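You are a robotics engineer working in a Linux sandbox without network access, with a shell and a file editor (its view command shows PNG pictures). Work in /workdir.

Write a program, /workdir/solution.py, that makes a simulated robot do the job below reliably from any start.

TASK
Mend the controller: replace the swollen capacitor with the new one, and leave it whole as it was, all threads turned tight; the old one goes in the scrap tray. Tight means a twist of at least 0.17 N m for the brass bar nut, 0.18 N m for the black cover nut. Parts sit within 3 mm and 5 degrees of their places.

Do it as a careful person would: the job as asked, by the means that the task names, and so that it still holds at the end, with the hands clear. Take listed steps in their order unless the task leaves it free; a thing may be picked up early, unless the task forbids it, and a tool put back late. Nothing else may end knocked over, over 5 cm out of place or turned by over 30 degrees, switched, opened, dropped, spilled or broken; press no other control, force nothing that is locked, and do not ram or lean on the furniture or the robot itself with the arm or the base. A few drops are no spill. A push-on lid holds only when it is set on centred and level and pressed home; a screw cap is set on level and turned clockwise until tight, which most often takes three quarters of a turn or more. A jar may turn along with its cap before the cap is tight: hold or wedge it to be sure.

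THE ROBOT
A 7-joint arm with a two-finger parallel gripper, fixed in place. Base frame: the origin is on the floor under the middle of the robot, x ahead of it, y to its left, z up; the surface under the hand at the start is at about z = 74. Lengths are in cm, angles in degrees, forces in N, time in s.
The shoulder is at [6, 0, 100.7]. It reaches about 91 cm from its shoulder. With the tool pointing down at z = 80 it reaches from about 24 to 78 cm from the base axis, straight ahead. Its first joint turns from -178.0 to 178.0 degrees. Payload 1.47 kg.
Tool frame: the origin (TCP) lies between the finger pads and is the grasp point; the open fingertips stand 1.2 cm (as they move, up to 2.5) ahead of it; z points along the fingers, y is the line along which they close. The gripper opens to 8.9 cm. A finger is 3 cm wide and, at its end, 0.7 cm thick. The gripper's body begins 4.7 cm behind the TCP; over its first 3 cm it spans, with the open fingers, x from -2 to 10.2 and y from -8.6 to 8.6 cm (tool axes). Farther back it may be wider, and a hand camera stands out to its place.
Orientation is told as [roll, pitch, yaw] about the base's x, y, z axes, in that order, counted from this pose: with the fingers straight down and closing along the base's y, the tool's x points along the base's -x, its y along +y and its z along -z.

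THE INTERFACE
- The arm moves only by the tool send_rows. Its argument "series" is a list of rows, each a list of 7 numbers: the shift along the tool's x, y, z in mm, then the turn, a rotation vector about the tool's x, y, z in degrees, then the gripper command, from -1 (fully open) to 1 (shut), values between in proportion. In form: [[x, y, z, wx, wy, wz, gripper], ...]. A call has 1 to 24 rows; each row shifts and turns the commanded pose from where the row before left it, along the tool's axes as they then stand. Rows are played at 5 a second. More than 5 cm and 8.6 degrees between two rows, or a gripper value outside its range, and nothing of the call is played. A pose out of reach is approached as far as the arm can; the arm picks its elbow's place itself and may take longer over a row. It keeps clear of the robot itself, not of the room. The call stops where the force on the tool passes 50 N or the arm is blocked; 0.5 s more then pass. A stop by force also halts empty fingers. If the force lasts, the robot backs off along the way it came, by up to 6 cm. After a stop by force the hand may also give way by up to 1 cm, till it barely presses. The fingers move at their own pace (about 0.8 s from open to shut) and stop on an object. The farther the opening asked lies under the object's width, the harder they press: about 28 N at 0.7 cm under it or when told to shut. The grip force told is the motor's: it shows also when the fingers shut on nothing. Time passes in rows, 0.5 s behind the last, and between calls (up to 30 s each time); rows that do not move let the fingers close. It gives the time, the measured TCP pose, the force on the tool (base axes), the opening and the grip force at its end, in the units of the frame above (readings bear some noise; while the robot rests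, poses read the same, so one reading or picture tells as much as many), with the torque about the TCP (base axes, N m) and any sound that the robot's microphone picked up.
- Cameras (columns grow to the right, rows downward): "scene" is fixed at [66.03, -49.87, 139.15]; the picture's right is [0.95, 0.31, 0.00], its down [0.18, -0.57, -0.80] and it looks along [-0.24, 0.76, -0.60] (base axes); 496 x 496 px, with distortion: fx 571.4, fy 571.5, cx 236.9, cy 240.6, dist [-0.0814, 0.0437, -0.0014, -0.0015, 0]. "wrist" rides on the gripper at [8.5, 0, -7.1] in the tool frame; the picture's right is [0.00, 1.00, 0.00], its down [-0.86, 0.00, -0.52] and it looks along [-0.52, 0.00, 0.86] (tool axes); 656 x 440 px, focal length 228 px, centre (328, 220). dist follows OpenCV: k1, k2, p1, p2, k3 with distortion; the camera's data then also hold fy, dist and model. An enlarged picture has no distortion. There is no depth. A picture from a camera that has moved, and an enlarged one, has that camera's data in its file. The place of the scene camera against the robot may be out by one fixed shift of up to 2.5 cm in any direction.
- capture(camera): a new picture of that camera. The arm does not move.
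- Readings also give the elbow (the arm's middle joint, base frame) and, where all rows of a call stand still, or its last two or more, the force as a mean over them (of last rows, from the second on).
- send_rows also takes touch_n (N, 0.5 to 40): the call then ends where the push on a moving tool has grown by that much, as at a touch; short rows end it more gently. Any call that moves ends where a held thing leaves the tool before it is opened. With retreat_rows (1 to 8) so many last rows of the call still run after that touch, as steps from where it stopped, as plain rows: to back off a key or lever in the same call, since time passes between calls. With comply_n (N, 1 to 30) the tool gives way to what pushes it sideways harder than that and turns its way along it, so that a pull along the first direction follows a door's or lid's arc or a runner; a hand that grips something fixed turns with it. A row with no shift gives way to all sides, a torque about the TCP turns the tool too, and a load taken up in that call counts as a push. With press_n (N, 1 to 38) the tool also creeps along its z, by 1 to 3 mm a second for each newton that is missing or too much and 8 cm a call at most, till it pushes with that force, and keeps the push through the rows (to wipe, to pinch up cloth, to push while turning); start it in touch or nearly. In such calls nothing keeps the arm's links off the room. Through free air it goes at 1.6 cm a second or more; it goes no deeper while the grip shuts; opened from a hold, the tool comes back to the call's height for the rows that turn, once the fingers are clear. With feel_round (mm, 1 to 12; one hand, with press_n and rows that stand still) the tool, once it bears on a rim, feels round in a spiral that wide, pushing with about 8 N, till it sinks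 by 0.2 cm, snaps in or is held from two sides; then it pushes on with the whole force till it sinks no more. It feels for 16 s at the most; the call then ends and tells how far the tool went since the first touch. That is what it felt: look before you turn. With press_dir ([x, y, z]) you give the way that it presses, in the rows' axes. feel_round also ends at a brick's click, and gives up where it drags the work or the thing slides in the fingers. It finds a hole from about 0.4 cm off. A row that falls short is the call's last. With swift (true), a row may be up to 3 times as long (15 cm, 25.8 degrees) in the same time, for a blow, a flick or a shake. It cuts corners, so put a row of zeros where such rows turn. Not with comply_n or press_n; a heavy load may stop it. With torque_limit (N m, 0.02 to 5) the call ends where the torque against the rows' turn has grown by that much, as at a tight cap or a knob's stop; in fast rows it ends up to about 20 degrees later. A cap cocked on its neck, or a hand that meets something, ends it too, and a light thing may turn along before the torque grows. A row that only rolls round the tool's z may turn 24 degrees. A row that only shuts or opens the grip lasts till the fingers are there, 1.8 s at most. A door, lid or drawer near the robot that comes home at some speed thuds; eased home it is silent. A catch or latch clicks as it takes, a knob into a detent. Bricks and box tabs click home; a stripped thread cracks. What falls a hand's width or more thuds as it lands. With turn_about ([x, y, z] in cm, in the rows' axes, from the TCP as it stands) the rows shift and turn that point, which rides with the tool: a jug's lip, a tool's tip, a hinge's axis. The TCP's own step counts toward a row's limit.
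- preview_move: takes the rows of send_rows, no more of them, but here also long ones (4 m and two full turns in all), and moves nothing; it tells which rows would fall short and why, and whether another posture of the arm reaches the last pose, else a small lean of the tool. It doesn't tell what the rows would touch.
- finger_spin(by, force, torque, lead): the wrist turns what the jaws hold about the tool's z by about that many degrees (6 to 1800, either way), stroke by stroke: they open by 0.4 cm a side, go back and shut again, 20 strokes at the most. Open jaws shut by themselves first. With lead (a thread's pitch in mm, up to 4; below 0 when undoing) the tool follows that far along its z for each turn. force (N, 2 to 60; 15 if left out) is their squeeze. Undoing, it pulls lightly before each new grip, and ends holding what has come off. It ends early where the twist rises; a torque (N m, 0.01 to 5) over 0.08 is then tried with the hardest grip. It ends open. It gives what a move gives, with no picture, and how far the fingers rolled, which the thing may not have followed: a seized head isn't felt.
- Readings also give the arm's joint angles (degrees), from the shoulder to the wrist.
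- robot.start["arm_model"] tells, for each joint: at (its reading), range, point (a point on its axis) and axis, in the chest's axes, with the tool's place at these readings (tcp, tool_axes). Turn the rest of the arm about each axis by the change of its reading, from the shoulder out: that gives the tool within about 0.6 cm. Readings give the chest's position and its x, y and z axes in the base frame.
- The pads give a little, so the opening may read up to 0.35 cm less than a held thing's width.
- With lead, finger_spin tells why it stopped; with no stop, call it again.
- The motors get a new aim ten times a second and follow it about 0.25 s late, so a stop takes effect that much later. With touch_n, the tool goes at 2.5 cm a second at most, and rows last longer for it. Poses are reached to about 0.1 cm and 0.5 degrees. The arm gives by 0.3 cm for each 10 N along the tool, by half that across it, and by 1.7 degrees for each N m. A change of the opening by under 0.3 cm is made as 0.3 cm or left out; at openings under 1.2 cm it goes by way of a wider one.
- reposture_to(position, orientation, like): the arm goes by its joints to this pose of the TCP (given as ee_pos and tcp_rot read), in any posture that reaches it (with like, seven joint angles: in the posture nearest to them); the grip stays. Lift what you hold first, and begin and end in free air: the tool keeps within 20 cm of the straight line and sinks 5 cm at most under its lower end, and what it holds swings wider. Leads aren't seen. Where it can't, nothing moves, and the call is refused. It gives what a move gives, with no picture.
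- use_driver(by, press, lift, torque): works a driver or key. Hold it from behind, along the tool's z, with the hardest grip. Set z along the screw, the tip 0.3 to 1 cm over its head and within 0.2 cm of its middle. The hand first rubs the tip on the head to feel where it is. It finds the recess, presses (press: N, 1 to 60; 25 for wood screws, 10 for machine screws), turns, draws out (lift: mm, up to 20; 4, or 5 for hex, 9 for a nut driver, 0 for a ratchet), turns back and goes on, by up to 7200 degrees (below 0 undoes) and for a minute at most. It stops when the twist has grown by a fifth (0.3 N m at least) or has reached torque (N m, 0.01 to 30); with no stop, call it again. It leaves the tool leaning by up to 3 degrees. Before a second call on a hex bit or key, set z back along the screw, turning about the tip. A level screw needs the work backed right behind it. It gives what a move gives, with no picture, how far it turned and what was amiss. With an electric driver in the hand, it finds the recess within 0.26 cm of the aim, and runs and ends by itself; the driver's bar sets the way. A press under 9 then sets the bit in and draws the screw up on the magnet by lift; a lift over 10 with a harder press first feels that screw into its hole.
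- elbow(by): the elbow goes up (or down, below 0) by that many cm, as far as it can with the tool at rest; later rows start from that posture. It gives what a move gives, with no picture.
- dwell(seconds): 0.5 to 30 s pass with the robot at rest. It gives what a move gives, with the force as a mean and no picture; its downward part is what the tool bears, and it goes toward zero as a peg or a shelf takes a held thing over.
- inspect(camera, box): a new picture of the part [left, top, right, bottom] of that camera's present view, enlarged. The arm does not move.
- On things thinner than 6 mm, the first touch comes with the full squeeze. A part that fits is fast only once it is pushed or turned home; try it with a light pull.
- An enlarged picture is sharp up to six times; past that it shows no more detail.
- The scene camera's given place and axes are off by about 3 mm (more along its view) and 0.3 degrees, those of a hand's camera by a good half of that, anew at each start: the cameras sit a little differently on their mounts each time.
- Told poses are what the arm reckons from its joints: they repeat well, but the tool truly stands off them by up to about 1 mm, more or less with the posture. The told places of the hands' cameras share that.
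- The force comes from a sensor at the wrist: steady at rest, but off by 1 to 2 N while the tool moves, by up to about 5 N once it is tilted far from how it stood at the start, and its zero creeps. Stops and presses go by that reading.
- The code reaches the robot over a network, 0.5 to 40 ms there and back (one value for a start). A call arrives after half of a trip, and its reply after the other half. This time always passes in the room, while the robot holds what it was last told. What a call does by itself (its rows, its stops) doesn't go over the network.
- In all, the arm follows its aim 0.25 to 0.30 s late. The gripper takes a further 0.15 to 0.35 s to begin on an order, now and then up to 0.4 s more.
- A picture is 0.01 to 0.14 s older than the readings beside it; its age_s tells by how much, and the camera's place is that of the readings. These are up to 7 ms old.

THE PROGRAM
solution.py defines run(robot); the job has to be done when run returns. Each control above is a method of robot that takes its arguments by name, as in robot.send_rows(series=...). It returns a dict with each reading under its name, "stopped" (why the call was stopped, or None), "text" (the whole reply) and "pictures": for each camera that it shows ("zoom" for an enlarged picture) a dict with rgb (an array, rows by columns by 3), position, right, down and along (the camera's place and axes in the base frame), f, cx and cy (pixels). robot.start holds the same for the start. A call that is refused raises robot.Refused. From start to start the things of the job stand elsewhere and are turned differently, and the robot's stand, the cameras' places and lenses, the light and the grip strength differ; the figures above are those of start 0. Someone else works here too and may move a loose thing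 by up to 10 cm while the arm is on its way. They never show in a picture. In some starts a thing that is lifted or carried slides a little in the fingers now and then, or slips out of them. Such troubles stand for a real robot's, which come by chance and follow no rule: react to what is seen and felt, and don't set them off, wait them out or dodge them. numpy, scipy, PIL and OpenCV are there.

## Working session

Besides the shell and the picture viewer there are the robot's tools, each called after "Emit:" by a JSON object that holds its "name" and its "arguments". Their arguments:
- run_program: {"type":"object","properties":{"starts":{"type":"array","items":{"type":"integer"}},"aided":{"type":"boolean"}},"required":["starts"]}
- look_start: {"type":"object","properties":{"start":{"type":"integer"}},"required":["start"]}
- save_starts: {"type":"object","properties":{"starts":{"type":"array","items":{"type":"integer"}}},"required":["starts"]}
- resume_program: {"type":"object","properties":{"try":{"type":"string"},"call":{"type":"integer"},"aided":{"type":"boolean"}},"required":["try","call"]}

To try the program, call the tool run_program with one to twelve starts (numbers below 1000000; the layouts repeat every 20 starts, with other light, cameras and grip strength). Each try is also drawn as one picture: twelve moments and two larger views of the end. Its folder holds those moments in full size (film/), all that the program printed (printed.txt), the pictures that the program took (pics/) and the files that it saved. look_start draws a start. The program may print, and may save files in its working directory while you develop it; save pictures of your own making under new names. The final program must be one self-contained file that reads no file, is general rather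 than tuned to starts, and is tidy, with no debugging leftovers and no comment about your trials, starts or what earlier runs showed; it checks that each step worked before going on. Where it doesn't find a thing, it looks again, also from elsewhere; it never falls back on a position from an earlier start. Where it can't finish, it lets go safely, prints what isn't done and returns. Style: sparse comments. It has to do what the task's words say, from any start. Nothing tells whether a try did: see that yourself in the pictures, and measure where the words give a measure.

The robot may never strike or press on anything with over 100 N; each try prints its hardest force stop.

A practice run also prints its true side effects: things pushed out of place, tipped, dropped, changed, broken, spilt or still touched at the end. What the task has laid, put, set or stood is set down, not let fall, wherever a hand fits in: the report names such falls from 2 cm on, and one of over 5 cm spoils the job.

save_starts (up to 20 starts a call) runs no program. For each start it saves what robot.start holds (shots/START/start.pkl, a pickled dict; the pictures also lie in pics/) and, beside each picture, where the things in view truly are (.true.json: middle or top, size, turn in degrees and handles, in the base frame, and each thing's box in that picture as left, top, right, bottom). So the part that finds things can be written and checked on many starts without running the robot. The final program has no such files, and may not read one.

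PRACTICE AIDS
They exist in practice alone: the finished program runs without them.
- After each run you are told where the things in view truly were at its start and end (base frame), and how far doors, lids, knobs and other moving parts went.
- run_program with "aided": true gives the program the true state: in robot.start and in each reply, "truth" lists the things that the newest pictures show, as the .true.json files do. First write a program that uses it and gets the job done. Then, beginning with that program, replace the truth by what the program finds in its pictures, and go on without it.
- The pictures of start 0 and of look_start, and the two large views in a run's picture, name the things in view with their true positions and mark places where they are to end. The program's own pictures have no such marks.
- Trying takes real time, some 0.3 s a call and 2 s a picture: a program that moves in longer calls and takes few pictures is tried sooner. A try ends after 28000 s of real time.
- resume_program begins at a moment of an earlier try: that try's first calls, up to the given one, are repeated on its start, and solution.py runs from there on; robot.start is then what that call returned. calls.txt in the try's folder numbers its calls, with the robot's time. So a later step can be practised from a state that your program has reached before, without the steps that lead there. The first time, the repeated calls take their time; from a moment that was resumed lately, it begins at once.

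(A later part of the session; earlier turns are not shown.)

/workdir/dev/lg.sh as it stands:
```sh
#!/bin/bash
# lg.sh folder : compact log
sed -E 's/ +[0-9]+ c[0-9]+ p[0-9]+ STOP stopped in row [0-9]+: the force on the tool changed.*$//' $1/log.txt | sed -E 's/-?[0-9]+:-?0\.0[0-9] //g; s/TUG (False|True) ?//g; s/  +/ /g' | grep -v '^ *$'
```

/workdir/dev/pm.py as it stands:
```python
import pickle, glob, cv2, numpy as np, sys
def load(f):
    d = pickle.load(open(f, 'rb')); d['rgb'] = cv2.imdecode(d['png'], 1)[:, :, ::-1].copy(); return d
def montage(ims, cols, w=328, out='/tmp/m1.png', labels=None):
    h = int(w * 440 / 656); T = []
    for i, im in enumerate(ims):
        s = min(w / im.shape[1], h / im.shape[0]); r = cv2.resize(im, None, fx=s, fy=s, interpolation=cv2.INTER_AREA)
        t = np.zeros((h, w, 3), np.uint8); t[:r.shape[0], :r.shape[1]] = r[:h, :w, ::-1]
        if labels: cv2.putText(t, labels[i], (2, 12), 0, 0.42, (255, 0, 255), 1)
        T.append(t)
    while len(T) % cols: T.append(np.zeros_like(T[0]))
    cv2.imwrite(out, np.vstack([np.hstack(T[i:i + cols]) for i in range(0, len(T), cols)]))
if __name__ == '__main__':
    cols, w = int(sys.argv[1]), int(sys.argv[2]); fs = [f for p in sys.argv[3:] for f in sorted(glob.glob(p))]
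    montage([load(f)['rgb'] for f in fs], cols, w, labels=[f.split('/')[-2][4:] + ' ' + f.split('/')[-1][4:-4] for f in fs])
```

```bash
cd /workdir && for s in 101 102; do echo "#### $s"; dev/lg.sh runs/025_start$s | grep -A28 -E "INJECT|TROUBLE" | cut -c1-210 | head -64; done
```

```text
#### 101
 277 c139 p23 INJECT drop ('cover', False) 7 9
 283 c143 p23 TROUBLE the cover slipped out < attempt put_aside carry set_down travel go play
 287 c147 p24 candidates cover [[-24.4, 2.1, 0.0], [-22.2, 1.9, 0.0], [-2.7, 0.4, 0.5]] [10s]
 308 c156 p27 accept cover True [0.84 0.84] att 0 at [-24.51 2.15 5.5 ] yaw -0.1 tilt 0 | err [ 0.04 -0.04 -0.1 ] dyaw -0.0 ttilt 0 
 308 c156 p27 examine cover True [4s]
 319 c159 p28 accept cover True [0.9] att 0 at [-24.55 2.12 5.5 ] yaw -0.1 tilt 0 | err [-0. -0.07 -0.1 ] dyaw -0.0 ttilt 0 
 327 c165 p28 TROUBLE the fingers missed the cover < attempt put_aside carry pick take
 335 c170 p29 candidates cover [[-23.7, -4.7, 0.0], [-1.4, -0.3, 0.5], [-24.0, -2.2, 0.0]] [9s]
 356 c179 p32 accept cover True [0.83 0.83] att 0 at [-23.84 -4.56 5.5 ] yaw 1.2 tilt 0 | err [ 0.01 0.01 -0.1 ] dyaw 0.2 ttilt 0 
 356 c179 p32 examine cover True [4s]
 366 c182 p33 accept cover True [0.91] att 0 at [-23.92 -4.6 5.5 ] yaw 1.2 tilt 0 | err [-0.08 -0.03 -0.1 ] dyaw 0.2 ttilt 0 
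 374 c187 p33 take cover w 1.4 [-24.62 -4.61 11.8 ] yaw 1 tilt 0 off [-0.02 -0.01 0.01] 
 378 c192 p34 check_hold cover 0.80 hold [-0.81 -0.06 11.95] at [-25.93 2. 7.1 ] yaw -0.1 tilt 1 | err [-0.01 0.01 -0.1 ] dyaw -0.1 ttilt 0 
 384 c196 p34 lower True [ 0.01 0.02 -0.14] F [-0.1, -0.2, -1.7] [-26.74 2.02 11.81] yaw -0 tilt 0 
 385 c198 p35 check_hold cover 0.84 hold [-0.8 -0.11 11.95] at [-26.02 1.98 5.47] yaw -0.1 tilt 0 | err [-0.04 -0.08 -0.13] dyaw -0.1 ttilt 0 
 392 c204 p36 accept cover True [0.82] att 0 at [-26.09 2.05 5.6 ] yaw -0.3 tilt 0 | err [-0.03 0.05 -0. ] dyaw -0.2 ttilt 0 
 392 c204 p36 attempt =========== taking off the cover True [30s]
 396 c207 p37 accept chassis True [0.82] att 0 at [0. 0. 5.2] yaw 0.0 tilt 0 | err [-0.04 0.01 0. ] dyaw 0.3 ttilt 0 
 401 c211 p38 accept bar nut True [0.98] att 0 at [-2.28 -5.71 6.7 ] yaw -6.0 tilt 0 | err [-0.07 -0.05 -0.1 ] dyaw -5.7 ttilt 0 
 412 c216 p38 take bar nut w 2.44 [-2.28 -5.71 8.75] yaw -132 tilt 0 off [-0.05 -0.01 0.03] 
 578 c338 p39 check_hold bar nut 0.79 hold [ 0.06 -0.04 2.16] at [ 4.9 -12.51 3.96] yaw 89.9 tilt 0 | err [-0.08 0.06 -0.14] dyaw -38.8 ttilt 0 
 584 c342 p39 lower True [-0.01 -0.02 -0.12] F [-0.1, -0.4, 0.0] [ 5.08 -12.52 2.89] yaw -36 tilt 0 
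 585 c344 p40 check_hold bar nut 0.81 hold [ 0.11 -0.03 2.17] at [ 4.98 -12.48 0.72] yaw 90.0 tilt 0 | err [-0.08 0.03 -0.18] dyaw -38.7 ttilt 0 
 593 c350 p41 accept bar nut True [0.97] att 0 at [ 5.03 -12.54 0.85] yaw 96.0 tilt 0 | err [-0.03 -0.02 0.05] dyaw -32.7 ttilt 0 
 593 c350 p41 attempt =========== taking off the bar nut True 
 599 c354 p42 accept chassis True [0.82] att 0 at [-0. 0. 5.2] yaw 0.0 tilt 0 | err [ 0.08 -0.03 0. ] dyaw 0.3 ttilt 0 
 604 c358 p43 accept clamp bar True [0.98] att 0 at [-2.28 -1.54 6.55] yaw -0.1 tilt 0 | err [-0.04 -0.1 0.05] dyaw 0.2 ttilt 0 
 613 c363 p43 take clamp bar w 1.2 [-2.28 -1.54 8.7 ] yaw -90 tilt 0 off [-0.02 -0.05 0.02] 
 615 c364 p43 INJECT drop ('clamp bar', False) 5 11
 620 c368 p43 TROUBLE the clamp bar slipped out < attempt put_aside carry set_down travel go play
 628 c372 p44 candidates clamp bar [[-2.7, -6.9, 1.5], [-4.5, -7.7, 0.9], [-4.4, -5.6, 6.3]] [6s]
 646 c382 p47 accept clamp bar False [0.44 0.37 0.35 0.33 0.25 0.25] att 0 at [-2.73 -6.91 1.52] yaw 125.9 tilt 0 | err [ 1.86 1.03 -3.28] dyaw -6.8 ttilt 49 
 646 c382 p47 examine clamp bar False [5s]
 665 c391 p50 accept clamp bar False [0.41 0.39 0.37 0.31 0.31 0.29] att 106 at [-4.52 -7.73 0.86] yaw -84.6 tilt 106 | err [ 0.07 0.21 -3.94] dyaw -37.3 ttilt 49 
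 665 c391 p50 examine clamp bar False [5s]
 684 c400 p53 accept clamp bar False [0.52 0.37 0.34 0.31 0.26 0.23] att 106 at [-4.4 -5.57 6.32] yaw 125.9 tilt 106 | err [0.19 2.37 1.52] dyaw -6.8 ttilt 49 
 684 c400 p53 examine clamp bar False [5s]
 695 c403 p54 candidates clamp bar [[23.5, -5.4, 4.1], [-1.3, -7.4, 1.4], [26.0, -15.6, 0.9]] [6s]
 713 c412 p57 accept clamp bar False [0.3 0.29 0. 0. 0. 0. ] att 106 at [23.52 -5.42 4.12] yaw 88.5 tilt 106 | err [28.11 2.52 -0.68] dyaw -44.2 ttilt 49 
 713 c412 p57 examine clamp bar False [4s]
 733 c422 p60 accept clamp bar False [0.4 0.39 0.3 0.29 0.29 0.29] att 106 at [-1.32 -7.4 1.38] yaw 101.0 tilt 106 | err [ 3.27 0.54 -3.42] dyaw -31.7 ttilt 49 
 733 c422 p60 examine clamp bar False [5s]
 753 c432 p63 accept clamp bar False [0.29 0.21 0.08 0.06 0. 0. ] att 106 at [ 25.95 -15.6 0.86] yaw 88.5 tilt 106 | err [30.54 -7.66 -3.94] dyaw -44.2 ttilt 49 
 753 c432 p63 examine clamp bar False [4s]
 764 c436 p64 candidates clamp bar [[-1.9, -7.7, 1.5], [-5.3, -8.3, 0.9]] 
 780 c446 p67 accept clamp bar False [0.42 0.35 0.34 0.33 0.31 0.3 ] att 0 at [-1.87 -7.73 1.52] yaw 113.4 tilt 0 | err [ 2.73 0.21 -3.28] dyaw -19.2 ttilt 49 
 780 c446 p67 examine clamp bar False [5s]
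 800 c456 p70 accept clamp bar False [0.46 0.35 0.35 0.3 0.27 0.27] att 106 at [-5.27 -8.3 0.86] yaw -97.1 tilt 106 | err [-0.68 -0.36 -3.94] dyaw 40.3 ttilt 49 
 800 c456 p70 examine clamp bar False [4s]
 809 c459 p71 candidates clamp bar [[33.1, -8.1, 0.9], [27.0, -15.7, 0.9], [24.0, -4.8, 0.9]] [4s]
 827 c469 p74 accept clamp bar False [0. 0. 0. 0. 0. 0.] att 106 at [33.15 -8.14 0.86] yaw 175.7 tilt 106 | err [37.74 -0.21 -3.94] dyaw 43.0 ttilt 49 
 827 c469 p74 examine clamp bar False [3s]
 844 c478 p77 accept clamp bar False [0.31 0.3 0.15 0.06 0. 0. ] att 106 at [ 26.96 -15.68 0.86] yaw 88.5 tilt 106 | err [31.55 -7.74 -3.94] dyaw -44.2 ttilt 49 
 844 c478 p77 examine clamp bar False [4s]
 863 c487 p80 accept clamp bar False [0.32 0.12 0. 0. 0. 0. ] att 106 at [24.04 -4.75 0.86] yaw 88.5 tilt 106 | err [28.63 3.19 -3.94] dyaw -44.2 ttilt 49 
 863 c487 p80 examine clamp bar False [4s]
 863 c487 p80 TROUBLE the clamp bar was not found < run run attempt put_aside locate seek
 873 c490 p81 candidates clamp bar [[-2.5, -6.9, 1.5], [-4.5, -7.8, 0.9], [-4.4, -5.6, 6.3]] [6s]
 892 c500 p84 accept clamp bar False [0.43 0.35 0.35 0.34 0.34 0.28] att 0 at [-2.54 -6.89 1.52] yaw 125.9 tilt 0 | err [ 2.05 1.05 -3.28] dyaw -6.8 ttilt 49 
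 892 c500 p84 examine clamp bar False [5s]
 912 c510 p87 accept clamp bar False [0.38 0.36 0.33 0.31 0.25 0.24] att 106 at [-4.5 -7.76 0.86] yaw -84.6 tilt 106 | err [ 0.09 0.18 -3.94] dyaw -37.3 ttilt 49 
 912 c510 p87 examine clamp bar False [5s]
 931 c519 p90 accept clamp bar False [0.44 0.35 0.34 0.32 0.31 0.27] att 106 at [-4.4 -5.57 6.32] yaw 125.9 tilt 106 | err [0.19 2.37 1.52] dyaw -6.8 ttilt 49 
 931 c519 p90 examine clamp bar False [5s]
#### 102
 218 c109 p19 INJECT drop ('cover nut', False) 10 24
 225 c113 p19 TROUBLE the cover nut slipped out < attempt put_aside carry set_down travel go play
 230 c118 p20 candidates cover nut [[9.7, -0.7, 10.6], [12.8, -2.3, 1.0], [-7.8, -23.4, 1.6]] 
 243 c127 p23 accept cover nut True [0.93 0.9 0.52 0.52 0.38 0.38] att 0 at [ 9.72 -0.59 10.47] yaw 81.6 tilt 0 | err [-0. 0.02 -0.13] dyaw -8.8 ttilt 0 
 243 c127 p23 examine cover nut True [4s]
 254 c131 p24 accept cover nut True [0.74] att 0 at [ 9.73 -0.6 10.47] yaw 87.7 tilt 0 | err [ 0.01 0.01 -0.13] dyaw -2.7 ttilt 0 
 262 c136 p24 take cover nut w 3.2 [ 9.73 -0.6 12.37] yaw -2 tilt 0 off [0.03 0. 0.02] 
 273 c141 p25 check_hold cover nut 0.63 hold [-0.06 -0. 1.89] at [15.46 -1.54 3.51] yaw -89.9 tilt 0 | err [ 0. -0.06 -0.09] dyaw -11.2 ttilt 0 
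 279 c145 p25 lower True [ 0.06 -0.02 -0.15] F [0.0, 0.1, 0.5] [15.52 -1.56 2.74] yaw -180 tilt 1 
 280 c147 p26 check_hold cover nut 0.62 hold [-0.04 0.02 1.9 ] at [15.5 -1.58 0.84] yaw -89.8 tilt 0 | err [-0.06 -0.09 -0.16] dyaw -11.2 ttilt 1 
 294 c154 p27 accept cover nut True [0.96] att 0 at [15.45 -1.6 1. ] yaw -84.2 tilt 0 | err [-0.09 -0.01 -0. ] dyaw -5.6 ttilt 0 
 294 c154 p27 attempt =========== taking off the cover nut True [10s]
 300 c158 p28 accept cover True [0.81] att 0 at [0. 0. 6.2] yaw 0.0 tilt 0 | err [-0.03 -0.01 0. ] dyaw -0.3 ttilt 0 
 307 c163 p28 take cover w 1.4 [-0.7 0. 12.5] yaw 0 tilt 0 off [-0.01 -0.02 -0.01] 
 320 c168 p29 check_hold cover 0.83 hold [-0.58 -0.03 12.04] at [-25.97 1.95 6.99] yaw -0.3 tilt 0 | err [ 0.04 -0.1 -0.11] dyaw 0.3 ttilt 0 
 325 c172 p29 lower True [ 0.03 -0. -0.16] F [0.2, -0.2, -2.1] [-26.64 2.01 11.88] yaw -0 tilt 0 
 326 c174 p30 check_hold cover 0.84 hold [-0.62 -0.05 12.02] at [-25.97 2. 5.47] yaw -0.4 tilt 0 | err [-0.06 -0.04 -0.13] dyaw 0.3 ttilt 0 
 333 c180 p31 accept cover True [0.81] att 0 at [-26.08 2.1 5.6 ] yaw 0.2 tilt 0 | err [-0.06 0.05 -0. ] dyaw -0.1 ttilt 0 
 333 c180 p31 attempt =========== taking off the cover True 
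 337 c183 p32 accept chassis True [0.79] att 0 at [0. 0. 5.2] yaw 0.0 tilt 0 | err [-0.06 -0.06 0. ] dyaw -0.2 ttilt 0 
 342 c187 p33 accept bar nut False [0.] att 0 at [-2.2 -5.7 6.7] yaw 0.0 tilt 0 | err [-0.08 -0.07 -0.1 ] dyaw -0.2 ttilt 0 
 345 c190 p34 candidates bar nut [[-2.4, -5.7, 7.5], [-7.1, 4.3, 5.3], [1.3, -1.1, 1.8]] 
 359 c200 p37 accept bar nut False [0.94 0.92 0.53 0.53 0.45 0.43] att 0 at [-2.44 -5.67 7.52] yaw 83.2 tilt 0 | err [-0.32 -0.05 0.72] dyaw -7.0 ttilt 0 
 359 c200 p37 examine bar nut False 
 377 c210 p40 accept bar nut False [0. 0. 0. 0. 0. 0.] att 90 at [-7.06 4.3 5.25] yaw -96.8 tilt 90 | err [-4.93 9.93 -1.55] dyaw -7.0 ttilt 0 
 377 c210 p40 examine bar nut False 
 395 c220 p43 accept bar nut False [0.31 0.19 0. 0. 0. 0. ] att 90 at [ 1.27 -1.07 1.77] yaw 103.2 tilt 90 | err [ 3.4 4.56 -5.03] dyaw 13.0 ttilt 0 
 395 c220 p43 examine bar nut False 
 404 c224 p44 candidates bar nut [[-2.4, -5.6, 7.5], [-1.2, -6.5, 0.9], [-7.4, 3.9, 5.3]] 
 418 c234 p47 accept bar nut False [0.96 0.96 0.53 0.53 0.49 0.48] att 0 at [-2.4 -5.55 7.52] yaw 83.2 tilt 0 | err [-0.28 0.08 0.72] dyaw -7.0 ttilt 0 
--
 584 c322 p73 TROUBLE the bar nut was not found < run run attempt put_aside locate seek
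 594 c326 p74 accept chassis True [0.81] att 0 at [0. 0. 5.2] yaw 0.0 tilt 0 | err [-0.07 -0.1 0. ] dyaw -0.2 ttilt 0 
 599 c330 p75 accept bar nut True [0.69] att 0 at [-2.19 -5.64 6.7 ] yaw -3.1 tilt 0 | err [-0.08 -0.06 -0.1 ] dyaw -3.3 ttilt 0 
 609 c335 p75 take bar nut w 2.44 [-2.19 -5.64 8.75] yaw -132 tilt 0 off [ 0.04 0.03 -0.07] 
 770 c457 p75 INJECT drop ('bar nut', False) 0 4
 774 c461 p75 TROUBLE the bar nut slipped out < attempt put_aside carry set_down travel go play
 779 c465 p76 candidates bar nut [[0.5, -11.9, 0.9], [21.5, 6.8, 1.3], [26.0, 2.9, 1.3]] 
 796 c475 p79 accept bar nut True [0.91 0.9 0.88 0.88 0.48 0.45] att 180 at [ 0.54 -12.07 0.67] yaw 80.9 tilt 180 | err [ 0. -0.03 -0.13] dyaw 1.7 ttilt 180 
 796 c475 p79 examine bar nut True 
 805 c479 p80 accept bar nut True [0.69] att 180 at [ 0.49 -12.06 0.67] yaw 81.0 tilt 180 | err [-0.05 -0.02 -0.13] dyaw 1.8 ttilt 180 
 814 c484 p80 take bar nut w 2.48 [ 0.49 -12.06 2.72] yaw -9 tilt 0 off [ 0.03 -0.04 0.02] 
 822 c488 p81 check_hold bar nut 0.78 hold [ 0. -0. 1.88] at [-22.59 -2.22 11.37] yaw 90.1 tilt 180 | err [-0.12 0.02 -0.03] dyaw 1.9 ttilt 179 
 828 c492 p81 lower True [-0.05 -0.01 0.05] F [0.1, -0.3, 0.7] [-22.52 -2. 11.68] yaw 0 tilt 0 
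 829 c494 p82 check_hold bar nut 0.72 hold [ 0.03 -0.01 1.89] at [-22.54 -2.01 9.79] yaw 90.1 tilt 180 | err [-0.11 -0.06 -0.11] dyaw 1.9 ttilt 180 
 836 c500 p83 candidates bar nut [[-26.7, -2.6, 10.2], [-31.1, -2.6, 10.2], [-23.0, -2.2, 9.8]] 
 849 c509 p86 accept bar nut False [0.44 0. 0. 0. 0. 0. ] att 90 at [-26.71 -2.59 10.25] yaw -96.8 tilt 90 | err [-4.28 -0.65 0.45] dyaw -5.0 ttilt 180 
 849 c509 p86 examine bar nut False 
 866 c518 p89 accept bar nut False [0.53 0.37 0.36 0. 0. 0. ] att 90 at [-31.14 -2.59 10.25] yaw -76.8 tilt 90 | err [-8.71 -0.65 0.45] dyaw 15.0 ttilt 180 
 866 c518 p89 examine bar nut False [3s]
 883 c527 p92 accept bar nut True [0.9 0.89 0.83 0.83 0.49 0.41] att 180 at [-22.45 -2.01 9.68] yaw 105.2 tilt 180 | err [-0.02 -0.06 -0.12] dyaw 17.1 ttilt 180 
 883 c527 p92 examine bar nut True [4s]
 894 c531 p93 accept bar nut False [0.42] att 180 at [-22.45 -2.01 9.68] yaw 105.2 tilt 180 | err [-0.02 -0.06 -0.12] dyaw 17.1 ttilt 180 
 897 c534 p94 candidates bar nut [[-26.7, -2.6, 10.2], [-31.1, -2.6, 10.2], [-23.0, -2.2, 9.8]] 
 910 c543 p97 accept bar nut False [0.48 0. 0. 0. 0. 0. ] att 90 at [-26.71 -2.59 10.25] yaw -96.8 tilt 90 | err [-4.28 -0.65 0.45] dyaw -5.0 ttilt 180 
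 910 c543 p97 examine bar nut False 
 927 c552 p100 accept bar nut False [0.58 0.41 0. 0. 0. 0. ] att 90 at [-31.14 -2.58 10.25] yaw -76.8 tilt 90 | err [-8.71 -0.64 0.45] dyaw 15.0 ttilt 180 
 927 c552 p100 examine bar nut False 
 944 c561 p103 accept bar nut True [0.9 0.89 0.83 0.83 0.45 0.42] att 180 at [-22.44 -2.02 9.7 ] yaw 83.3 tilt 180 | err [-0.02 -0.08 -0.1 ] dyaw -4.9 ttilt 180 
 944 c561 p103 examine bar nut True [4s]
 961 c567 p103 take bar nut w 2.48 [-20.68 -2.02 11.65] yaw 0 tilt 60 off [-0.01 0.03 0.02] 
 967 c572 p104 check_hold bar nut 0.64 hold [-0.63 -0.01 2.52] at [-22.56 -2.08 12.13] yaw -0.1 tilt 90 | err [-0.02 -0.05 -0.17] dyaw -1.2 ttilt 90 
 973 c576 p104 lower True [ 0.13 0.02 -0.04] F [0.0, 0.0, 0.8] [-24.37 -2.02 11.99] yaw 0 tilt 30 
 974 c578 p105 check_hold bar nut 0.68 hold [-0.62 0. 2.48] at [-22.57 -2.02 10.15] yaw -0.0 tilt 90 | err [-0.03 0.01 -0.05] dyaw -0.2 ttilt 90 
```

```bash
cd /workdir && F='grep -v -E "examine|chassis True"'; echo 102; dev/lg.sh runs/025_start102 | grep -v -E "examine|chassis True" | sed -n '/p105/,$p' | cut -c1-190 | grep -v "accept bar nut False \[0\.[0-5].* " | head -30; echo 103;  dev/lg.sh runs/025_start103 | grep -v -E "examine|chassis True" | sed -n "/INJECT drop ('bar nut/,\$p" | cut -c1-190 | head -36
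```

```text
102
 974 c578 p105 check_hold bar nut 0.68 hold [-0.62 0. 2.48] at [-22.57 -2.02 10.15] yaw -0.0 tilt 90 | err [-0.03 0.01 -0.05] dyaw -0.2 ttilt 90 
 982 c584 p106 candidates bar nut [[-22.6, -1.8, 10.2], [-26.7, -2.5, 10.2], [-29.8, -2.5, 10.2]] 
 994 c593 p109 accept bar nut True [0.91 0.86 0.62 0.62 0.6 0.58] att 90 at [-22.56 -1.76 10.1 ] yaw -0.0 tilt 90 | err [ 0.04 -0.04 -0.2 ] dyaw -0.2 ttilt 90 
 1004 c597 p110 accept bar nut True [0.75] att 90 at [-22.59 -1.73 10.1 ] yaw -0.1 tilt 90 | err [ 0.01 -0.01 -0.2 ] dyaw -0.3 ttilt 90 
 1012 c602 p110 take bar nut w 2.44 [-20.42 -1.73 11.65] yaw -0 tilt 60 off [-0.05 0.07 0.05] 
 1018 c606 p111 check_hold bar nut 0.72 hold [-0.1 -0.01 2.66] at [-22.51 -2.02 11.99] yaw -0.1 tilt 1 | err [ 0.03 0.01 -0.11] dyaw 13.7 ttilt 1 
 1024 c610 p111 lower True [-0.05 -0.01 -0.1 ] F [-0.2, 0.0, 1.0] [-24. -2.05 11.99] yaw -0 tilt 31 
 1025 c612 p112 check_hold bar nut 0.68 hold [-0.08 0. 2.66] at [-22.57 -2.04 9.74] yaw -0.1 tilt 0 | err [ 0.07 -0.02 -0.16] dyaw 13.7 ttilt 1 
 1033 c618 p113 candidates bar nut [[-29.8, -2.5, 10.2], [-26.7, -2.6, 10.2], [-24.6, -2.9, 10.2]] 
 1080 c645 p122 accept bar nut True [0.91 0.57 0.49 0.48 0.47 0. ] att 0 at [-22.62 -2.05 9.67] yaw 102.2 tilt 0 | err [ 0.02 -0.03 -0.13] dyaw 26.0 ttilt 0 
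 1094 c652 p124 candidates bar nut [[-28.2, -2.4, 10.2], [-25.4, -2.7, 10.2], [-24.5, -5.2, 1.3]] 
 1107 c661 p127 accept bar nut True [0.6 0.43 0.37 0. 0. 0. ] att 90 at [-26.21 -2.5 9.04] yaw -90.5 tilt 90 | err [-3.57 -0.48 -0.76] dyaw 13.3 ttilt 0 
 1123 c668 p127 TROUBLE the hand met something < set_upright turn_nut_over carry pick take glide
 1131 c673 p128 candidates bar nut [[-22.1, -1.8, 10.2], [-27.0, -2.6, 10.2], [-31.3, -2.8, 10.2]] 
 1144 c682 p131 accept bar nut True [0.74 0.74 0.59 0.58 0.58 0.58] att 90 at [-22.11 -1.87 10.04] yaw -175.0 tilt 90 | err [ 0.01 0.01 -0.16] dyaw -0.2 ttilt 90 
 1154 c686 p132 accept bar nut True [0.72] att 90 at [-22.15 -1.89 10.04] yaw -175.2 tilt 90 | err [-0.03 -0.01 -0.16] dyaw -0.4 ttilt 90 
 1164 c691 p132 take bar nut w 2.4 [-22.15 -1.89 11.69] yaw -175 tilt 0 off [-0.02 0.01 -0.03] 
 1171 c695 p133 check_hold bar nut 0.74 hold [ 0.09 -0.02 1.62] at [-22.61 -2.02 11.76] yaw -0.0 tilt 90 | err [ 0.03 -0. -0.14] dyaw 0.8 ttilt 90 
 1177 c699 p133 lower True [0.15 0.01 0. ] F [0.0, -0.1, 0.9] [-22.42 -2.02 11.72] yaw -0 tilt 0 
 1178 c701 p134 check_hold bar nut 0.76 hold [ 0.14 -0.01 1.57] at [-22.57 -2.03 10.15] yaw -0.1 tilt 90 | err [-0.03 0. -0.05] dyaw 1.8 ttilt 90 
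 1186 c707 p135 candidates bar nut [[-26.7, -2.5, 10.2], [-22.4, -2.1, 10.2], [-31.3, -2.6, 10.2]] 
 1198 c716 p138 accept bar nut False [0. 0. 0. 0. 0. 0.] att 90 at [-26.69 -2.5 10.25] yaw -96.8 tilt 90 | err [-4.25 -0.46 0.05] dyaw -7.0 ttilt 90 
 1215 c725 p141 accept bar nut True [0.92 0.86 0.63 0.61 0.6 0.56] att 90 at [-22.47 -2.03 10.03] yaw 0.3 tilt 90 | err [-0.02 0.01 -0.17] dyaw 0.1 ttilt 90 
 1225 c729 p142 accept bar nut True [0.74] att 90 at [-22.47 -2. 10.03] yaw 0.3 tilt 90 | err [-0.03 0.05 -0.17] dyaw 0.1 ttilt 90 
 1233 c734 p142 take bar nut w 2.4 [-20.3 -1.98 11.65] yaw 0 tilt 60 off [-0. 0.04 0.02] 
 1238 c738 p143 check_hold bar nut 0.73 hold [-0.09 0.01 2.83] at [-22.51 -2. 11.79] yaw 0.1 tilt 1 | err [ 0.03 0.03 -0.11] dyaw 14.9 ttilt 1 
 1244 c742 p143 lower True [-0.04 -0.06 -0.08] F [0.1, 0.1, 1.0] [-24.07 -2.12 12.16] yaw -0 tilt 30 
 1245 c744 p144 check_hold bar nut 0.71 hold [-0.07 0.02 2.86] at [-22.56 -2.09 9.73] yaw 0.1 tilt 0 | err [-0.01 0.04 -0.07] dyaw 14.9 ttilt 0 
 1253 c750 p145 candidates bar nut [[-29.8, -2.4, 10.2], [-26.7, -2.6, 10.2], [-24.6, -5.2, 1.3]] 
 1306 c782 p154 accept bar nut False [0. 0. 0. 0. 0. 0.] att 90 at [-24.64 -5.17 1.25] yaw 83.2 tilt 90 | err [-2.08 -3.04 -8.55] dyaw 8.0 ttilt 0 
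103
 516 c311 p33 INJECT drop ('bar nut', False) 1 4
 520 c315 p33 TROUBLE the bar nut slipped out < attempt put_aside carry set_down travel go play
 525 c319 p34 candidates bar nut [[7.0, -10.9, 0.9], [-6.9, 2.9, 5.3], [17.5, 14.5, 6.3]] 
 542 c329 p37 accept bar nut True [0.9 0.9 0.88 0.88 0.52 0.46] att 180 at [ 7.19 -10.93 0.87] yaw 47.4 tilt 180 | err [0. 0.01 0.07] dyaw -39.8 ttilt 180 
 552 c333 p38 accept bar nut True [0.79] att 180 at [ 7.22 -10.91 0.87] yaw 47.4 tilt 180 | err [0.03 0.03 0.07] dyaw -39.9 ttilt 180 
 560 c338 p38 take bar nut w 2.43 [ 7.22 -10.91 2.92] yaw -13 tilt 0 off [ 0.05 0.08 -0.17] 
 568 c342 p39 check_hold bar nut 0.72 hold [0.04 0.03 2.12] at [-22.61 -2.31 11.26] yaw 60.1 tilt 179 | err [-0.06 0.06 0.06] dyaw -42.2 ttilt 180 
 574 c346 p39 lower True [ 0.01 0.06 -0.1 ] F [0.4, 0.0, 0.4] [-22.54 -2.31 12.07] yaw 0 tilt 0 
 575 c348 p40 check_hold bar nut 0.73 hold [0.05 0.01 2.1 ] at [-22.59 -2.28 9.97] yaw 60.1 tilt 179 | err [-0.04 0.1 0.17] dyaw -42.2 ttilt 180 
 582 c354 p41 candidates bar nut [[-26.7, -2.8, 10.3], [-25.2, -3.1, 1.3], [-29.3, -2.8, 10.3]] 
 595 c363 p44 accept bar nut True [0.64 0. 0. 0. 0. 0. ] att 90 at [-27.97 -2.63 10.69] yaw -91.4 tilt 90 | err [-5.49 -0.34 0.89] dyaw -12.6 ttilt 180 
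 605 c367 p45 accept bar nut True [0.63] att 90 at [-27.08 -2.63 10.69] yaw -86.8 tilt 90 | err [-4.59 -0.33 0.89] dyaw -8.1 ttilt 180 
 615 c373 p45 TROUBLE the fingers missed the bar nut < put_aside set_upright turn_nut_over carry pick take
 623 c378 p46 candidates bar nut [[-31.4, -3.0, 10.3], [-28.2, -3.0, 10.3], [-23.1, -2.7, 9.9]] 
 637 c387 p49 accept bar nut False [0.58 0.4 0.37 0. 0. 0. ] att 90 at [-31.37 -2.97 10.25] yaw -91.7 tilt 90 | err [-8.89 -0.67 0.45] dyaw -13.0 ttilt 180 
 655 c396 p52 accept bar nut True [0.63 0.39 0.38 0. 0. 0. ] att 90 at [-27.09 -2.69 9.4 ] yaw -90.9 tilt 90 | err [-4.61 -0.39 -0.4 ] dyaw -12.2 ttilt 180 
 665 c400 p53 accept bar nut False [0.53] att 90 at [-27.09 -2.69 9.4 ] yaw -90.9 tilt 90 | err [-4.61 -0.39 -0.4 ] dyaw -12.2 ttilt 180 
 668 c403 p54 candidates bar nut [[-31.6, -2.9, 10.3], [-26.9, -2.9, 10.3], [-30.6, -2.7, 1.3]] 
 682 c412 p57 accept bar nut False [0.57 0.41 0.39 0. 0. 0. ] att 90 at [-31.57 -2.87 10.25] yaw -91.7 tilt 90 | err [-9.09 -0.57 0.45] dyaw -13.0 ttilt 180 
 699 c421 p60 accept bar nut False [0.6 0. 0. 0. 0. 0. ] att 90 at [-26.89 -2.94 10.25] yaw -91.7 tilt 90 | err [-4.41 -0.64 0.45] dyaw -13.0 ttilt 180 
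 718 c431 p63 accept bar nut False [0. 0. 0. 0. 0. 0.] att 90 at [-30.61 -2.74 1.25] yaw -91.7 tilt 90 | err [-8.13 -0.45 -8.55] dyaw -13.0 ttilt 180 
 725 c435 p64 candidates bar nut [[-31.3, -3.0, 10.3], [-26.8, -3.0, 10.3], [-28.9, -3.0, 10.3]] 
 739 c444 p67 accept bar nut False [0.56 0.36 0.35 0. 0. 0. ] att 90 at [-31.33 -3.04 10.25] yaw -91.7 tilt 90 | err [-8.85 -0.74 0.45] dyaw -13.0 ttilt 180 
 756 c453 p70 accept bar nut True [0.63 0. 0. 0. 0. 0. ] att 90 at [-27.94 -2.65 10.43] yaw -90.3 tilt 90 | err [-5.46 -0.35 0.63] dyaw -11.5 ttilt 180 
 769 c459 p70 TROUBLE the fingers missed the bar nut < put_aside set_upright turn_nut_over carry pick take
 777 c464 p71 candidates bar nut [[-31.3, -2.9, 10.3], [-26.9, -3.0, 10.3], [-31.6, -2.9, 1.3]] 
 791 c473 p74 accept bar nut False [0.58 0.41 0.39 0. 0. 0. ] att 90 at [-31.35 -2.94 10.25] yaw -91.7 tilt 90 | err [-8.87 -0.64 0.45] dyaw -13.0 ttilt 180 
 808 c482 p77 accept bar nut True [0.61 0. 0. 0. 0. 0. ] att 90 at [-27.08 -2.66 9.46] yaw -90.5 tilt 90 | err [-4.6 -0.36 -0.34] dyaw -11.8 ttilt 180 
 818 c486 p78 accept bar nut False [0.37] att 90 at [-27.08 -2.66 9.46] yaw -90.5 tilt 90 | err [-4.6 -0.36 -0.34] dyaw -11.8 ttilt 180 
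 821 c489 p79 candidates bar nut [[-31.6, -2.8, 10.3], [-26.9, -2.9, 10.3], [-30.8, -2.9, 1.3]] 
 834 c498 p82 accept bar nut False [0.56 0.38 0.37 0.36 0. 0. ] att 90 at [-31.55 -2.84 10.25] yaw -91.7 tilt 90 | err [-9.07 -0.54 0.45] dyaw -13.0 ttilt 180 
 852 c507 p85 accept bar nut False [0. 0. 0. 0. 0. 0.] att 90 at [-26.87 -2.91 10.25] yaw -91.7 tilt 90 | err [-4.39 -0.62 0.45] dyaw -13.0 ttilt 180 
 871 c517 p88 accept bar nut False [0. 0. 0. 0. 0. 0.] att 90 at [-30.76 -2.9 1.25] yaw -91.7 tilt 90 | err [-8.28 -0.6 -8.55] dyaw -13.0 ttilt 180 
 879 c521 p89 candidates bar nut [[-26.8, -3.0, 10.3], [-31.3, -3.0, 10.3], [-22.8, -2.3, 10.3]] 
 892 c530 p92 accept bar nut False [0.56 0. 0. 0. 0. 0. ] att 90 at [-26.83 -2.95 10.25] yaw -91.7 tilt 90 | err [-4.35 -0.65 0.45] dyaw -13.0 ttilt 180 
 909 c539 p95 accept bar nut False [0.59 0.4 0.25 0. 0. 0. ] att 90 at [-31.33 -3.04 10.25] yaw -91.7 tilt 90 | err [-8.85 -0.74 0.45] dyaw -13.0 ttilt 180 
```

```bash
cd /workdir && echo 106; dev/lg.sh runs/025_start106 | grep -v -E "examine|chassis True" | sed -n "/INJECT drop ('clamp/,\$p" | cut -c1-190 | head -12; echo 108;  dev/lg.sh runs/025_start108 | grep -v -E "examine|chassis True|candidates" | sed -n "/INJECT drop ('swoll/,/fitting the bar nut True/p" | cut -c1-190 | grep -v check_hold | head -70
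```

```text
106
 563 c335 p38 INJECT drop ('clamp bar', False) 4 11
 568 c339 p38 TROUBLE the clamp bar slipped out < attempt put_aside carry set_down travel go play
 576 c344 p39 candidates clamp bar [[-4.5, -5.7, 1.5], [-4.8, -4.3, 6.5], [-6.0, -8.1, 0.9]] [6s]
 596 c354 p42 accept clamp bar False [0.59 0.58 0.47 0.44 0.31 0.24] att 0 at [-4.52 -5.75 1.52] yaw 147.8 tilt 0 | err [ 1.01 -0.16 -0.98] dyaw -12.3 ttilt 147 
 615 c363 p45 accept clamp bar True [0.87 0.61 0.55 0.44 0.37 0.3 ] att 0 at [-5.4 -6.48 3.68] yaw 152.9 tilt 32 | err [ 0.13 -0.89 1.18] dyaw -7.2 ttilt 147 
 628 c367 p46 accept clamp bar True [0.94] att 0 at [-5.46 -6.53 3.68] yaw 152.9 tilt 32 | err [ 0.07 -0.94 1.18] dyaw -7.2 ttilt 147 
 641 c373 p46 TROUBLE the fingers missed the clamp bar < attempt put_aside carry pick take
 651 c378 p47 candidates clamp bar [[-4.5, -5.8, 1.5], [-4.9, -4.7, 6.5], [-6.0, -8.1, 0.9]] [6s]
 669 c388 p50 accept clamp bar True [0.61 0.6 0.5 0.49 0.44 0.29] att 0 at [-5.15 -5.82 2.41] yaw 150.7 tilt 11 | err [ 0.38 -0.23 -0.09] dyaw -9.5 ttilt 147 
 682 c392 p51 accept clamp bar True [0.85] att 0 at [-5.05 -5.9 2.41] yaw 147.8 tilt 11 | err [ 0.48 -0.31 -0.09] dyaw -12.4 ttilt 147 
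 692 c397 p51 TROUBLE the hand met something < attempt put_aside carry pick take glide
 700 c402 p52 candidates clamp bar [[-4.5, -5.8, 1.5], [-4.9, -4.7, 6.5], [-6.0, -8.1, 0.9]] [5s]
108
 566 c346 p38 INJECT drop ('swollen capacitor', False) 9 13
 572 c350 p38 TROUBLE the swollen capacitor slipped out < scrap locate spot view_of travel go play
 604 c363 p42 accept swollen capacitor True [0.62 0.59 0.59 0.58 0.58 0.58 0.58 0.54 0.53 0.51 0.44 0.25] att 30 at [26.17 -9.76 2.55] yaw -83.9 tilt 30 | err [ 0.02 0.01 -0.15] dyaw 0.4 tti
 630 c367 p43 accept swollen capacitor True [0.63] att 30 at [26.19 -9.81 2.55] yaw -84.3 tilt 30 | err [ 0.03 -0.04 -0.15] dyaw 0.1 ttilt 90 
 639 c372 p43 TROUBLE the hand met something < attempt scrap pick take glide
 672 c386 p47 accept swollen capacitor True [0.64 0.64 0.61 0.61 0.6 0.6 0.56 0.55 0.55 0.55 0.54 0.54] att 0 at [26.16 -9.76 2.51] yaw -83.9 tilt 0 | err [ 0. 0.01 -0.19] dyaw 0.4 ttilt 90 
 698 c390 p48 accept swollen capacitor True [0.71] att 0 at [26.17 -9.82 2.51] yaw -84.5 tilt 0 | err [ 0.01 -0.05 -0.19] dyaw -0.2 ttilt 90 
 707 c395 p48 take swollen capacitor w 4.48 [25.02 -9.93 3.71] yaw 6 tilt 0 off [-0. 0.01 -0.04] 
 712 c399 p49 accept scrap tray True [0.95] att 0 at [ 23.73 -10.38 1.77] yaw -179.7 tilt 0 | err [-0.75 0.04 0.07] dyaw -0.4 ttilt 0 
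 724 c407 p50 lower True [-0.02 0.01 -0.1 ] F [-0.2, -0.5, 0.5] [ 23.22 -10.32 3.8 ] yaw 0 tilt 1 
 732 c415 p52 accept swollen capacitor True [0.62] att 0 at [ 24.28 -10.36 2.73] yaw -90.7 tilt 0 | err [ 0.01 -0.02 0.03] dyaw -1.4 ttilt 90 
 732 c415 p52 attempt =========== scrapping the swollen capacitor True [71s]
 744 c423 p54 accept new capacitor True [0.9] att 0 at [23.06 4.54 2.54] yaw -90.0 tilt 0 | err [-0.03 0.03 -0.06] dyaw 0.3 ttilt 90 
 753 c428 p54 take new capacitor w 4.48 [21.91 4.54 3.74] yaw -0 tilt 0 off [0.08 0. 0.01] 
 758 c429 p54 INJECT drop ('new capacitor', True) 8 10
 764 c433 p54 TROUBLE the new capacitor slipped out < attempt fit carry set_down travel go play
 797 c447 p58 accept new capacitor True [0.68 0.68 0.66 0.66 0.64 0.63 0.61 0.6 0.6 0.59 0.59 0.56] att 30 at [-5.54 -8.53 4.07] yaw 173.6 tilt 30 | err [-0. -0.01 -0.03] dyaw 23.9 ttilt 95 
 825 c451 p59 accept new capacitor True [0.86] att 30 at [-5.55 -8.71 4.07] yaw 172.3 tilt 30 | err [-0.01 -0.19 -0.03] dyaw 22.6 ttilt 95 
 836 c456 p59 take new capacitor w 4.43 [-5.7 -7.52 5.23] yaw -98 tilt 15 off [-0.05 -0.02 -0.08] 
 857 c465 p60 lower True [ 0.03 -0.02 0.02] F [0.4, -1.0, 1.0] [21.87 4.88 3.8 ] yaw -0 tilt 15 
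 895 c483 p65 accept new capacitor True [0.8 0.79 0.79 0.79 0.78 0.72 0.63 0.59 0.59 0.57 0.57 0.57] att 60 at [22.89 4.48 2.58] yaw -90.0 tilt 54 | err [ 0.02 0.03 -0.02] dyaw 0.3 ttilt 90 
 922 c487 p66 accept new capacitor True [0.91] att 60 at [22.9 4.49 2.58] yaw -90.1 tilt 54 | err [ 0.02 0.03 -0.02] dyaw 0.2 ttilt 90 
 933 c492 p66 take new capacitor w 4.48 [21.74 4.25 3.75] yaw -0 tilt 12 off [-0.04 0. 0.07] 
 946 c500 p67 lower True [ 0.03 -0.04 -0.03] F [0.9, -1.2, 0.8] [21.92 4.83 3.68] yaw 0 tilt 12 
 984 c518 p72 accept new capacitor True [0.85 0.84 0.81 0.77 0.71 0.7 0.62 0.59 0.59 0.58 0.58 0.58] att 30 at [23.03 4.61 2.56] yaw -89.8 tilt 30 | err [ 0.01 0.03 -0.04] dyaw 0.5 ttilt 90 
 1009 c522 p73 accept new capacitor True [0.9] att 30 at [23.01 4.6 2.56] yaw -89.9 tilt 30 | err [-0.01 0.01 -0.04] dyaw 0.4 ttilt 90 
 1018 c527 p73 take new capacitor w 4.43 [21.86 4.28 3.72] yaw 0 tilt 15 off [-0.03 -0.01 -0.09] 
 1032 c535 p74 lower True [ 0.04 0.03 -0.02] F [0.7, -1.0, 0.3] [22.02 4.86 3.78] yaw 0 tilt 15 
 1071 c553 p79 accept new capacitor True [0.85 0.85 0.83 0.77 0.7 0.67 0.63 0.59 0.59 0.59 0.58 0.58] att 0 at [23.16 4.54 2.55] yaw -89.8 tilt 0 | err [ 0.07 0.03 -0.05] dyaw 0.5 ttilt 90 
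 1096 c557 p80 accept new capacitor True [0.91] att 0 at [23.14 4.52 2.55] yaw -89.9 tilt 0 | err [ 0.04 0.01 -0.05] dyaw 0.4 ttilt 90 
 1105 c562 p80 take new capacitor w 4.48 [21.99 4.52 3.75] yaw 0 tilt 0 off [0.03 0.02 0.02] 
 1118 c571 p81 lower True [ 0. 0.06 -0.04] F [0.7, -1.3, 0.0] [22.01 4.57 3.75] yaw 0 tilt 0 
 1126 c579 p83 accept new capacitor True [0.91] att 0 at [23.18 4.57 2.54] yaw -90.0 tilt 0 | err [ 0.01 0. -0.06] dyaw 0.3 ttilt 90 
 1137 c586 p85 accept new capacitor True [0.91] att 0 at [23.16 4.57 2.54] yaw -90.1 tilt 0 | err [-0.01 0.02 -0.06] dyaw 0.2 ttilt 90 
 1146 c591 p85 take new capacitor w 4.48 [22.01 4.57 3.74] yaw -0 tilt 0 off [ 0.05 -0.01 0.01] 
 1166 c600 p86 lower True [ 0. 0.04 -0.13] F [0.6, -0.2, 0.6] [-4.63 -1.46 4.35] yaw 0 tilt 0 
 1175 c608 p88 accept new capacitor True [0.9] att 0 at [-3.47 -1.49 3.2 ] yaw -90.2 tilt 0 | err [-0.01 -0.03 -0. ] dyaw 0.1 ttilt 90 
 1175 c608 p88 attempt =========== fitting the new capacitor True [148s]
 1185 c615 p90 accept clamp bar True [0.99] att 0 at [ -6.03 -13.04 1. ] yaw -90.2 tilt 0 | err [-0.02 -0.01 -0. ] dyaw 0.2 ttilt 0 
 1196 c620 p90 take clamp bar w 1.19 [ -6.03 -13.04 3.15] yaw 180 tilt 0 off [0.05 0.05 0.07] 
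 1200 c621 p90 INJECT drop ('clamp bar', True) 3 11
 1205 c625 p90 TROUBLE the clamp bar slipped out < attempt fit carry set_down travel go play
 1232 c640 p94 accept clamp bar True [0.8 0.49 0.38 0.31 0.25 0.24] att 106 at [ -3.56 -12.2 0.91] yaw -73.7 tilt 106 | err [-0.1 -0.04 0.01] dyaw -0.4 ttilt 107 
 1244 c644 p95 accept clamp bar True [0.84] att 106 at [ -3.44 -12.16 0.91] yaw -73.7 tilt 106 | err [0.01 0. 0.01] dyaw -0.3 ttilt 107 
 1282 c664 p99 accept clamp bar True [0.94 0.91 0.52 0.46 0.37 0.34] att 0 at [ -4.14 -10.3 1.35] yaw 103.3 tilt 10 | err [ 0.02 -0.04 0.05] dyaw -0.4 ttilt 9 
 1295 c668 p100 accept clamp bar True [0.97] att 0 at [ -4.14 -10.34 1.35] yaw 103.2 tilt 10 | err [ 0.03 -0.08 0.05] dyaw -0.5 ttilt 9 
 1303 c673 p100 take clamp bar w 1.19 [ -4.13 -10.72 3.47] yaw 14 tilt 10 off [ 0.02 -0.04 -0.07] 
 1322 c683 p101 lower True [-0.03 -0.02 -0.08] F [1.3, -1.4, 2.0] [ -5.91 -12.99 3.24] yaw -180 tilt 1 
 1335 c691 p103 accept clamp bar True [0.99] att 0 at [ -5.94 -13.02 1. ] yaw -89.8 tilt 0 | err [ 0.06 0.01 -0. ] dyaw -0.5 ttilt 0 
 1345 c698 p105 accept clamp bar True [0.98] att 0 at [ -6. -13.02 1. ] yaw -89.8 tilt 0 | err [ 0.03 0. -0. ] dyaw -0.5 ttilt 0 
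 1357 c703 p105 take clamp bar w 1.19 [ -6. -13.02 3.15] yaw -180 tilt 0 off [-0.01 -0.03 0.01] 
 1371 c711 p106 lower True [-0. 0.03 -0.13] F [1.5, -0.4, 0.4] [-2.18 -1.45 8.67] yaw -90 tilt 0 
 1382 c719 p108 accept clamp bar True [0.98] att 0 at [-2.17 -1.45 6.55] yaw 0.2 tilt 0 | err [-0. -0.04 0.05] dyaw -0.4 ttilt 0 
 1382 c719 p108 attempt =========== fitting the clamp bar True [26s]
 1389 c726 p110 stud_seat 0.74 moved [-0.1 -0.01 -0. ] 
 1395 c730 p111 accept bar nut True [0.97] att 0 at [ 5.03 -12.49 0.85] yaw 98.8 tilt 0 | err [0.04 0.04 0.05] dyaw -21.8 ttilt 0 
 1403 c736 p111 take bar nut w 2.48 [ 5.03 -12.49 2.9 ] yaw 9 tilt 0 off [ 0. -0.02 -0.03] 
 1407 c737 p111 INJECT drop ('bar nut', True) 3 7
 1412 c741 p111 TROUBLE the bar nut slipped out < fit screw_on start_thread set_down travel go play
 1433 c755 p115 accept bar nut True [0.89 0.89 0.87 0.87 0.53 0.45] att 180 at [ -1.9 -21.44 -0.18] yaw 38.4 tilt 180 | err [-0.04 -0. -0.08] dyaw -37.3 ttilt 180 
 1444 c759 p116 accept bar nut True [0.77] att 180 at [ -1.89 -21.46 -0.18] yaw 41.3 tilt 180 | err [-0.03 -0.02 -0.08] dyaw -34.3 ttilt 180 
 1451 c764 p116 take bar nut w 2.48 [ -1.89 -21.46 1.87] yaw 11 tilt 0 off [ 0.01 -0. -0.02] 
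 1465 c772 p117 lower True [0.01 0.02 0.14] F [1.2, -0.6, 1.3] [-22.63 -2.06 11.79] yaw -0 tilt 1 
 1487 c789 p122 accept bar nut False [0.59 0.52 0.41 0.41 0. 0. ] att 90 at [-29.2 -2.76 10.25] yaw -79.4 tilt 90 | err [-6.63 -0.71 0.45] dyaw 36.0 ttilt 180 
 1504 c798 p125 accept bar nut True [0.62 0. 0. 0. 0. 0. ] att 90 at [-27.92 -2.54 10.66] yaw -90.2 tilt 90 | err [-5.35 -0.48 0.86] dyaw 25.2 ttilt 180 
 1514 c802 p126 accept bar nut True [0.63] att 90 at [-27.12 -2.52 10.66] yaw -85.1 tilt 90 | err [-4.54 -0.46 0.86] dyaw 30.3 ttilt 180 
 1524 c808 p126 TROUBLE the fingers missed the bar nut < put_aside set_upright turn_nut_over carry pick take
 1546 c822 p130 accept bar nut True [0.89 0.88 0.85 0.85 0.51 0.5 ] att 180 at [-22.61 -2.06 9.72] yaw 40.7 tilt 180 | err [-0.04 -0. -0.08] dyaw -24.0 ttilt 180 
 1557 c826 p131 accept bar nut True [0.72] att 180 at [-22.61 -2.06 9.72] yaw 37.7 tilt 180 | err [-0.04 -0.01 -0.08] dyaw -27.0 ttilt 180 
 1565 c831 p131 take bar nut w 2.48 [-20.85 -2.06 11.65] yaw 0 tilt 60 off [-0.05 -0.04 -0.02] 
```

```bash
cd /workdir && dev/lg.sh runs/025_start109 | grep -v -E "examine|chassis True" | sed -n "/fitting the clamp bar True/,\$p" | cut -c1-190 | head -24; python dev/rv.py 25 102:33,93,80 101:45,46,47 106:40,41
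```

```text
 1104 c617 p87 attempt =========== fitting the clamp bar True [14s]
 1111 c624 p89 stud_seat 0.72 moved [-0.04 0.05 0. ] 
 1117 c628 p90 accept bar nut True [0.99] att 0 at [ 4.97 -12.57 0.85] yaw 71.7 tilt 0 | err [ 0.01 -0.04 0.05] dyaw -16.9 ttilt 0 
 1126 c635 p90 TROUBLE the fingers missed the bar nut < attempt fit screw_on pick take
 1139 c644 p92 stud_seat 0.70 moved [-0. 0.04 0. ] 
 1145 c648 p93 accept bar nut False [0.] att 0 at [ 5.01 -12.57 0.85] yaw 71.8 tilt 0 | err [ 6.66 -1.63 -0.45] dyaw -3.9 ttilt 90 
 1149 c651 p94 candidates bar nut [[-1.5, -10.9, 1.3], [26.4, 6.9, 1.3], [20.0, 6.6, 1.3]] 
 1165 c661 p97 accept bar nut False [0.58 0.57 0.56 0.54 0.5 0.38] att 90 at [ -1.53 -10.89 1.25] yaw 78.7 tilt 90 | err [ 0.13 0.06 -0.05] dyaw 3.0 ttilt 90 
 1192 c674 p100 accept bar nut False [0.11 0.1 0. 0. 0. 0. ] att 90 at [26.42 6.93 1.25] yaw -41.3 tilt 90 | err [28.07 17.88 -0.05] dyaw -27.0 ttilt 90 
 1222 c687 p103 accept bar nut False [0.18 0. 0. 0. 0. 0. ] att 90 at [19.98 6.59 1.25] yaw -41.3 tilt 90 | err [21.63 17.53 -0.05] dyaw -27.0 ttilt 90 
 1232 c691 p104 candidates bar nut [[-1.5, -11.0, 0.9], [-6.9, 3.4, 5.3], [-3.1, 6.0, 1.8]] 
 1249 c701 p107 accept bar nut False [0.6 0.58 0.57 0.55 0.46 0. ] att 0 at [ -1.51 -10.96 0.85] yaw 38.7 tilt 0 | err [ 0.14 -0.02 -0.45] dyaw -37.0 ttilt 90 
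 1266 c711 p110 accept bar nut False [0. 0. 0. 0. 0. 0.] att 90 at [-6.87 3.43 5.25] yaw 78.7 tilt 90 | err [-5.22 14.37 3.95] dyaw 3.0 ttilt 90 
 1292 c724 p113 accept bar nut False [0.4 0. 0. 0. 0. 0. ] att 90 at [-3.11 6.04 1.77] yaw 98.7 tilt 90 | err [-1.45 16.98 0.47] dyaw 23.0 ttilt 90 
 1302 c728 p114 candidates bar nut [[23.6, -23.8, 1.3], [9.1, -5.5, 3.2], [20.0, 2.7, 1.3]] 
 1318 c738 p117 accept bar nut False [0.12 0.1 0.1 0. 0. 0. ] att 90 at [ 23.57 -23.78 1.25] yaw -61.3 tilt 90 | err [ 25.22 -12.83 -0.05] dyaw 43.0 ttilt 90 
 1337 c749 p120 accept bar nut False [0. 0. 0. 0. 0. 0.] att 90 at [ 9.08 -5.54 3.15] yaw 178.7 tilt 90 | err [10.74 5.41 1.85] dyaw 13.0 ttilt 90 
 1355 c759 p123 accept bar nut False [0. 0. 0. 0. 0. 0.] att 90 at [20.03 2.69 1.25] yaw -1.3 tilt 90 | err [21.69 13.64 -0.05] dyaw 13.0 ttilt 90 
 1367 c764 p124 candidates bar nut [[-31.4, -3.0, 10.3], [-26.8, -3.1, 10.3], [-29.3, -3.0, 10.3]] 
 1380 c773 p127 accept bar nut True [0.61 0.49 0.42 0.38 0. 0. ] att 90 at [-29.77 -2.72 10.67] yaw -91.6 tilt 90 | err [-28.11 8.22 9.37] dyaw 12.7 ttilt 90 
 1390 c777 p128 accept bar nut False [0.52] att 90 at [-29.77 -2.72 10.67] yaw -91.6 tilt 90 | err [-28.11 8.22 9.37] dyaw 12.7 ttilt 90 
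 1394 c780 p129 candidates bar nut [[-31.5, -2.9, 10.3], [-28.5, -3.0, 10.3], [-42.3, -12.7, 1.3]] 
 1407 c789 p132 accept bar nut False [0.55 0.51 0.38 0.35 0.3 0. ] att 90 at [-31.49 -2.94 10.25] yaw -81.3 tilt 90 | err [-29.83 8.01 8.95] dyaw 23.0 ttilt 90 
 1425 c798 p135 accept bar nut False [0.56 0.39 0.38 0.37 0. 0. ] att 90 at [-28.48 -2.97 10.25] yaw -81.3 tilt 90 | err [-26.82 7.98 8.95] dyaw 23.0 ttilt 90 
```

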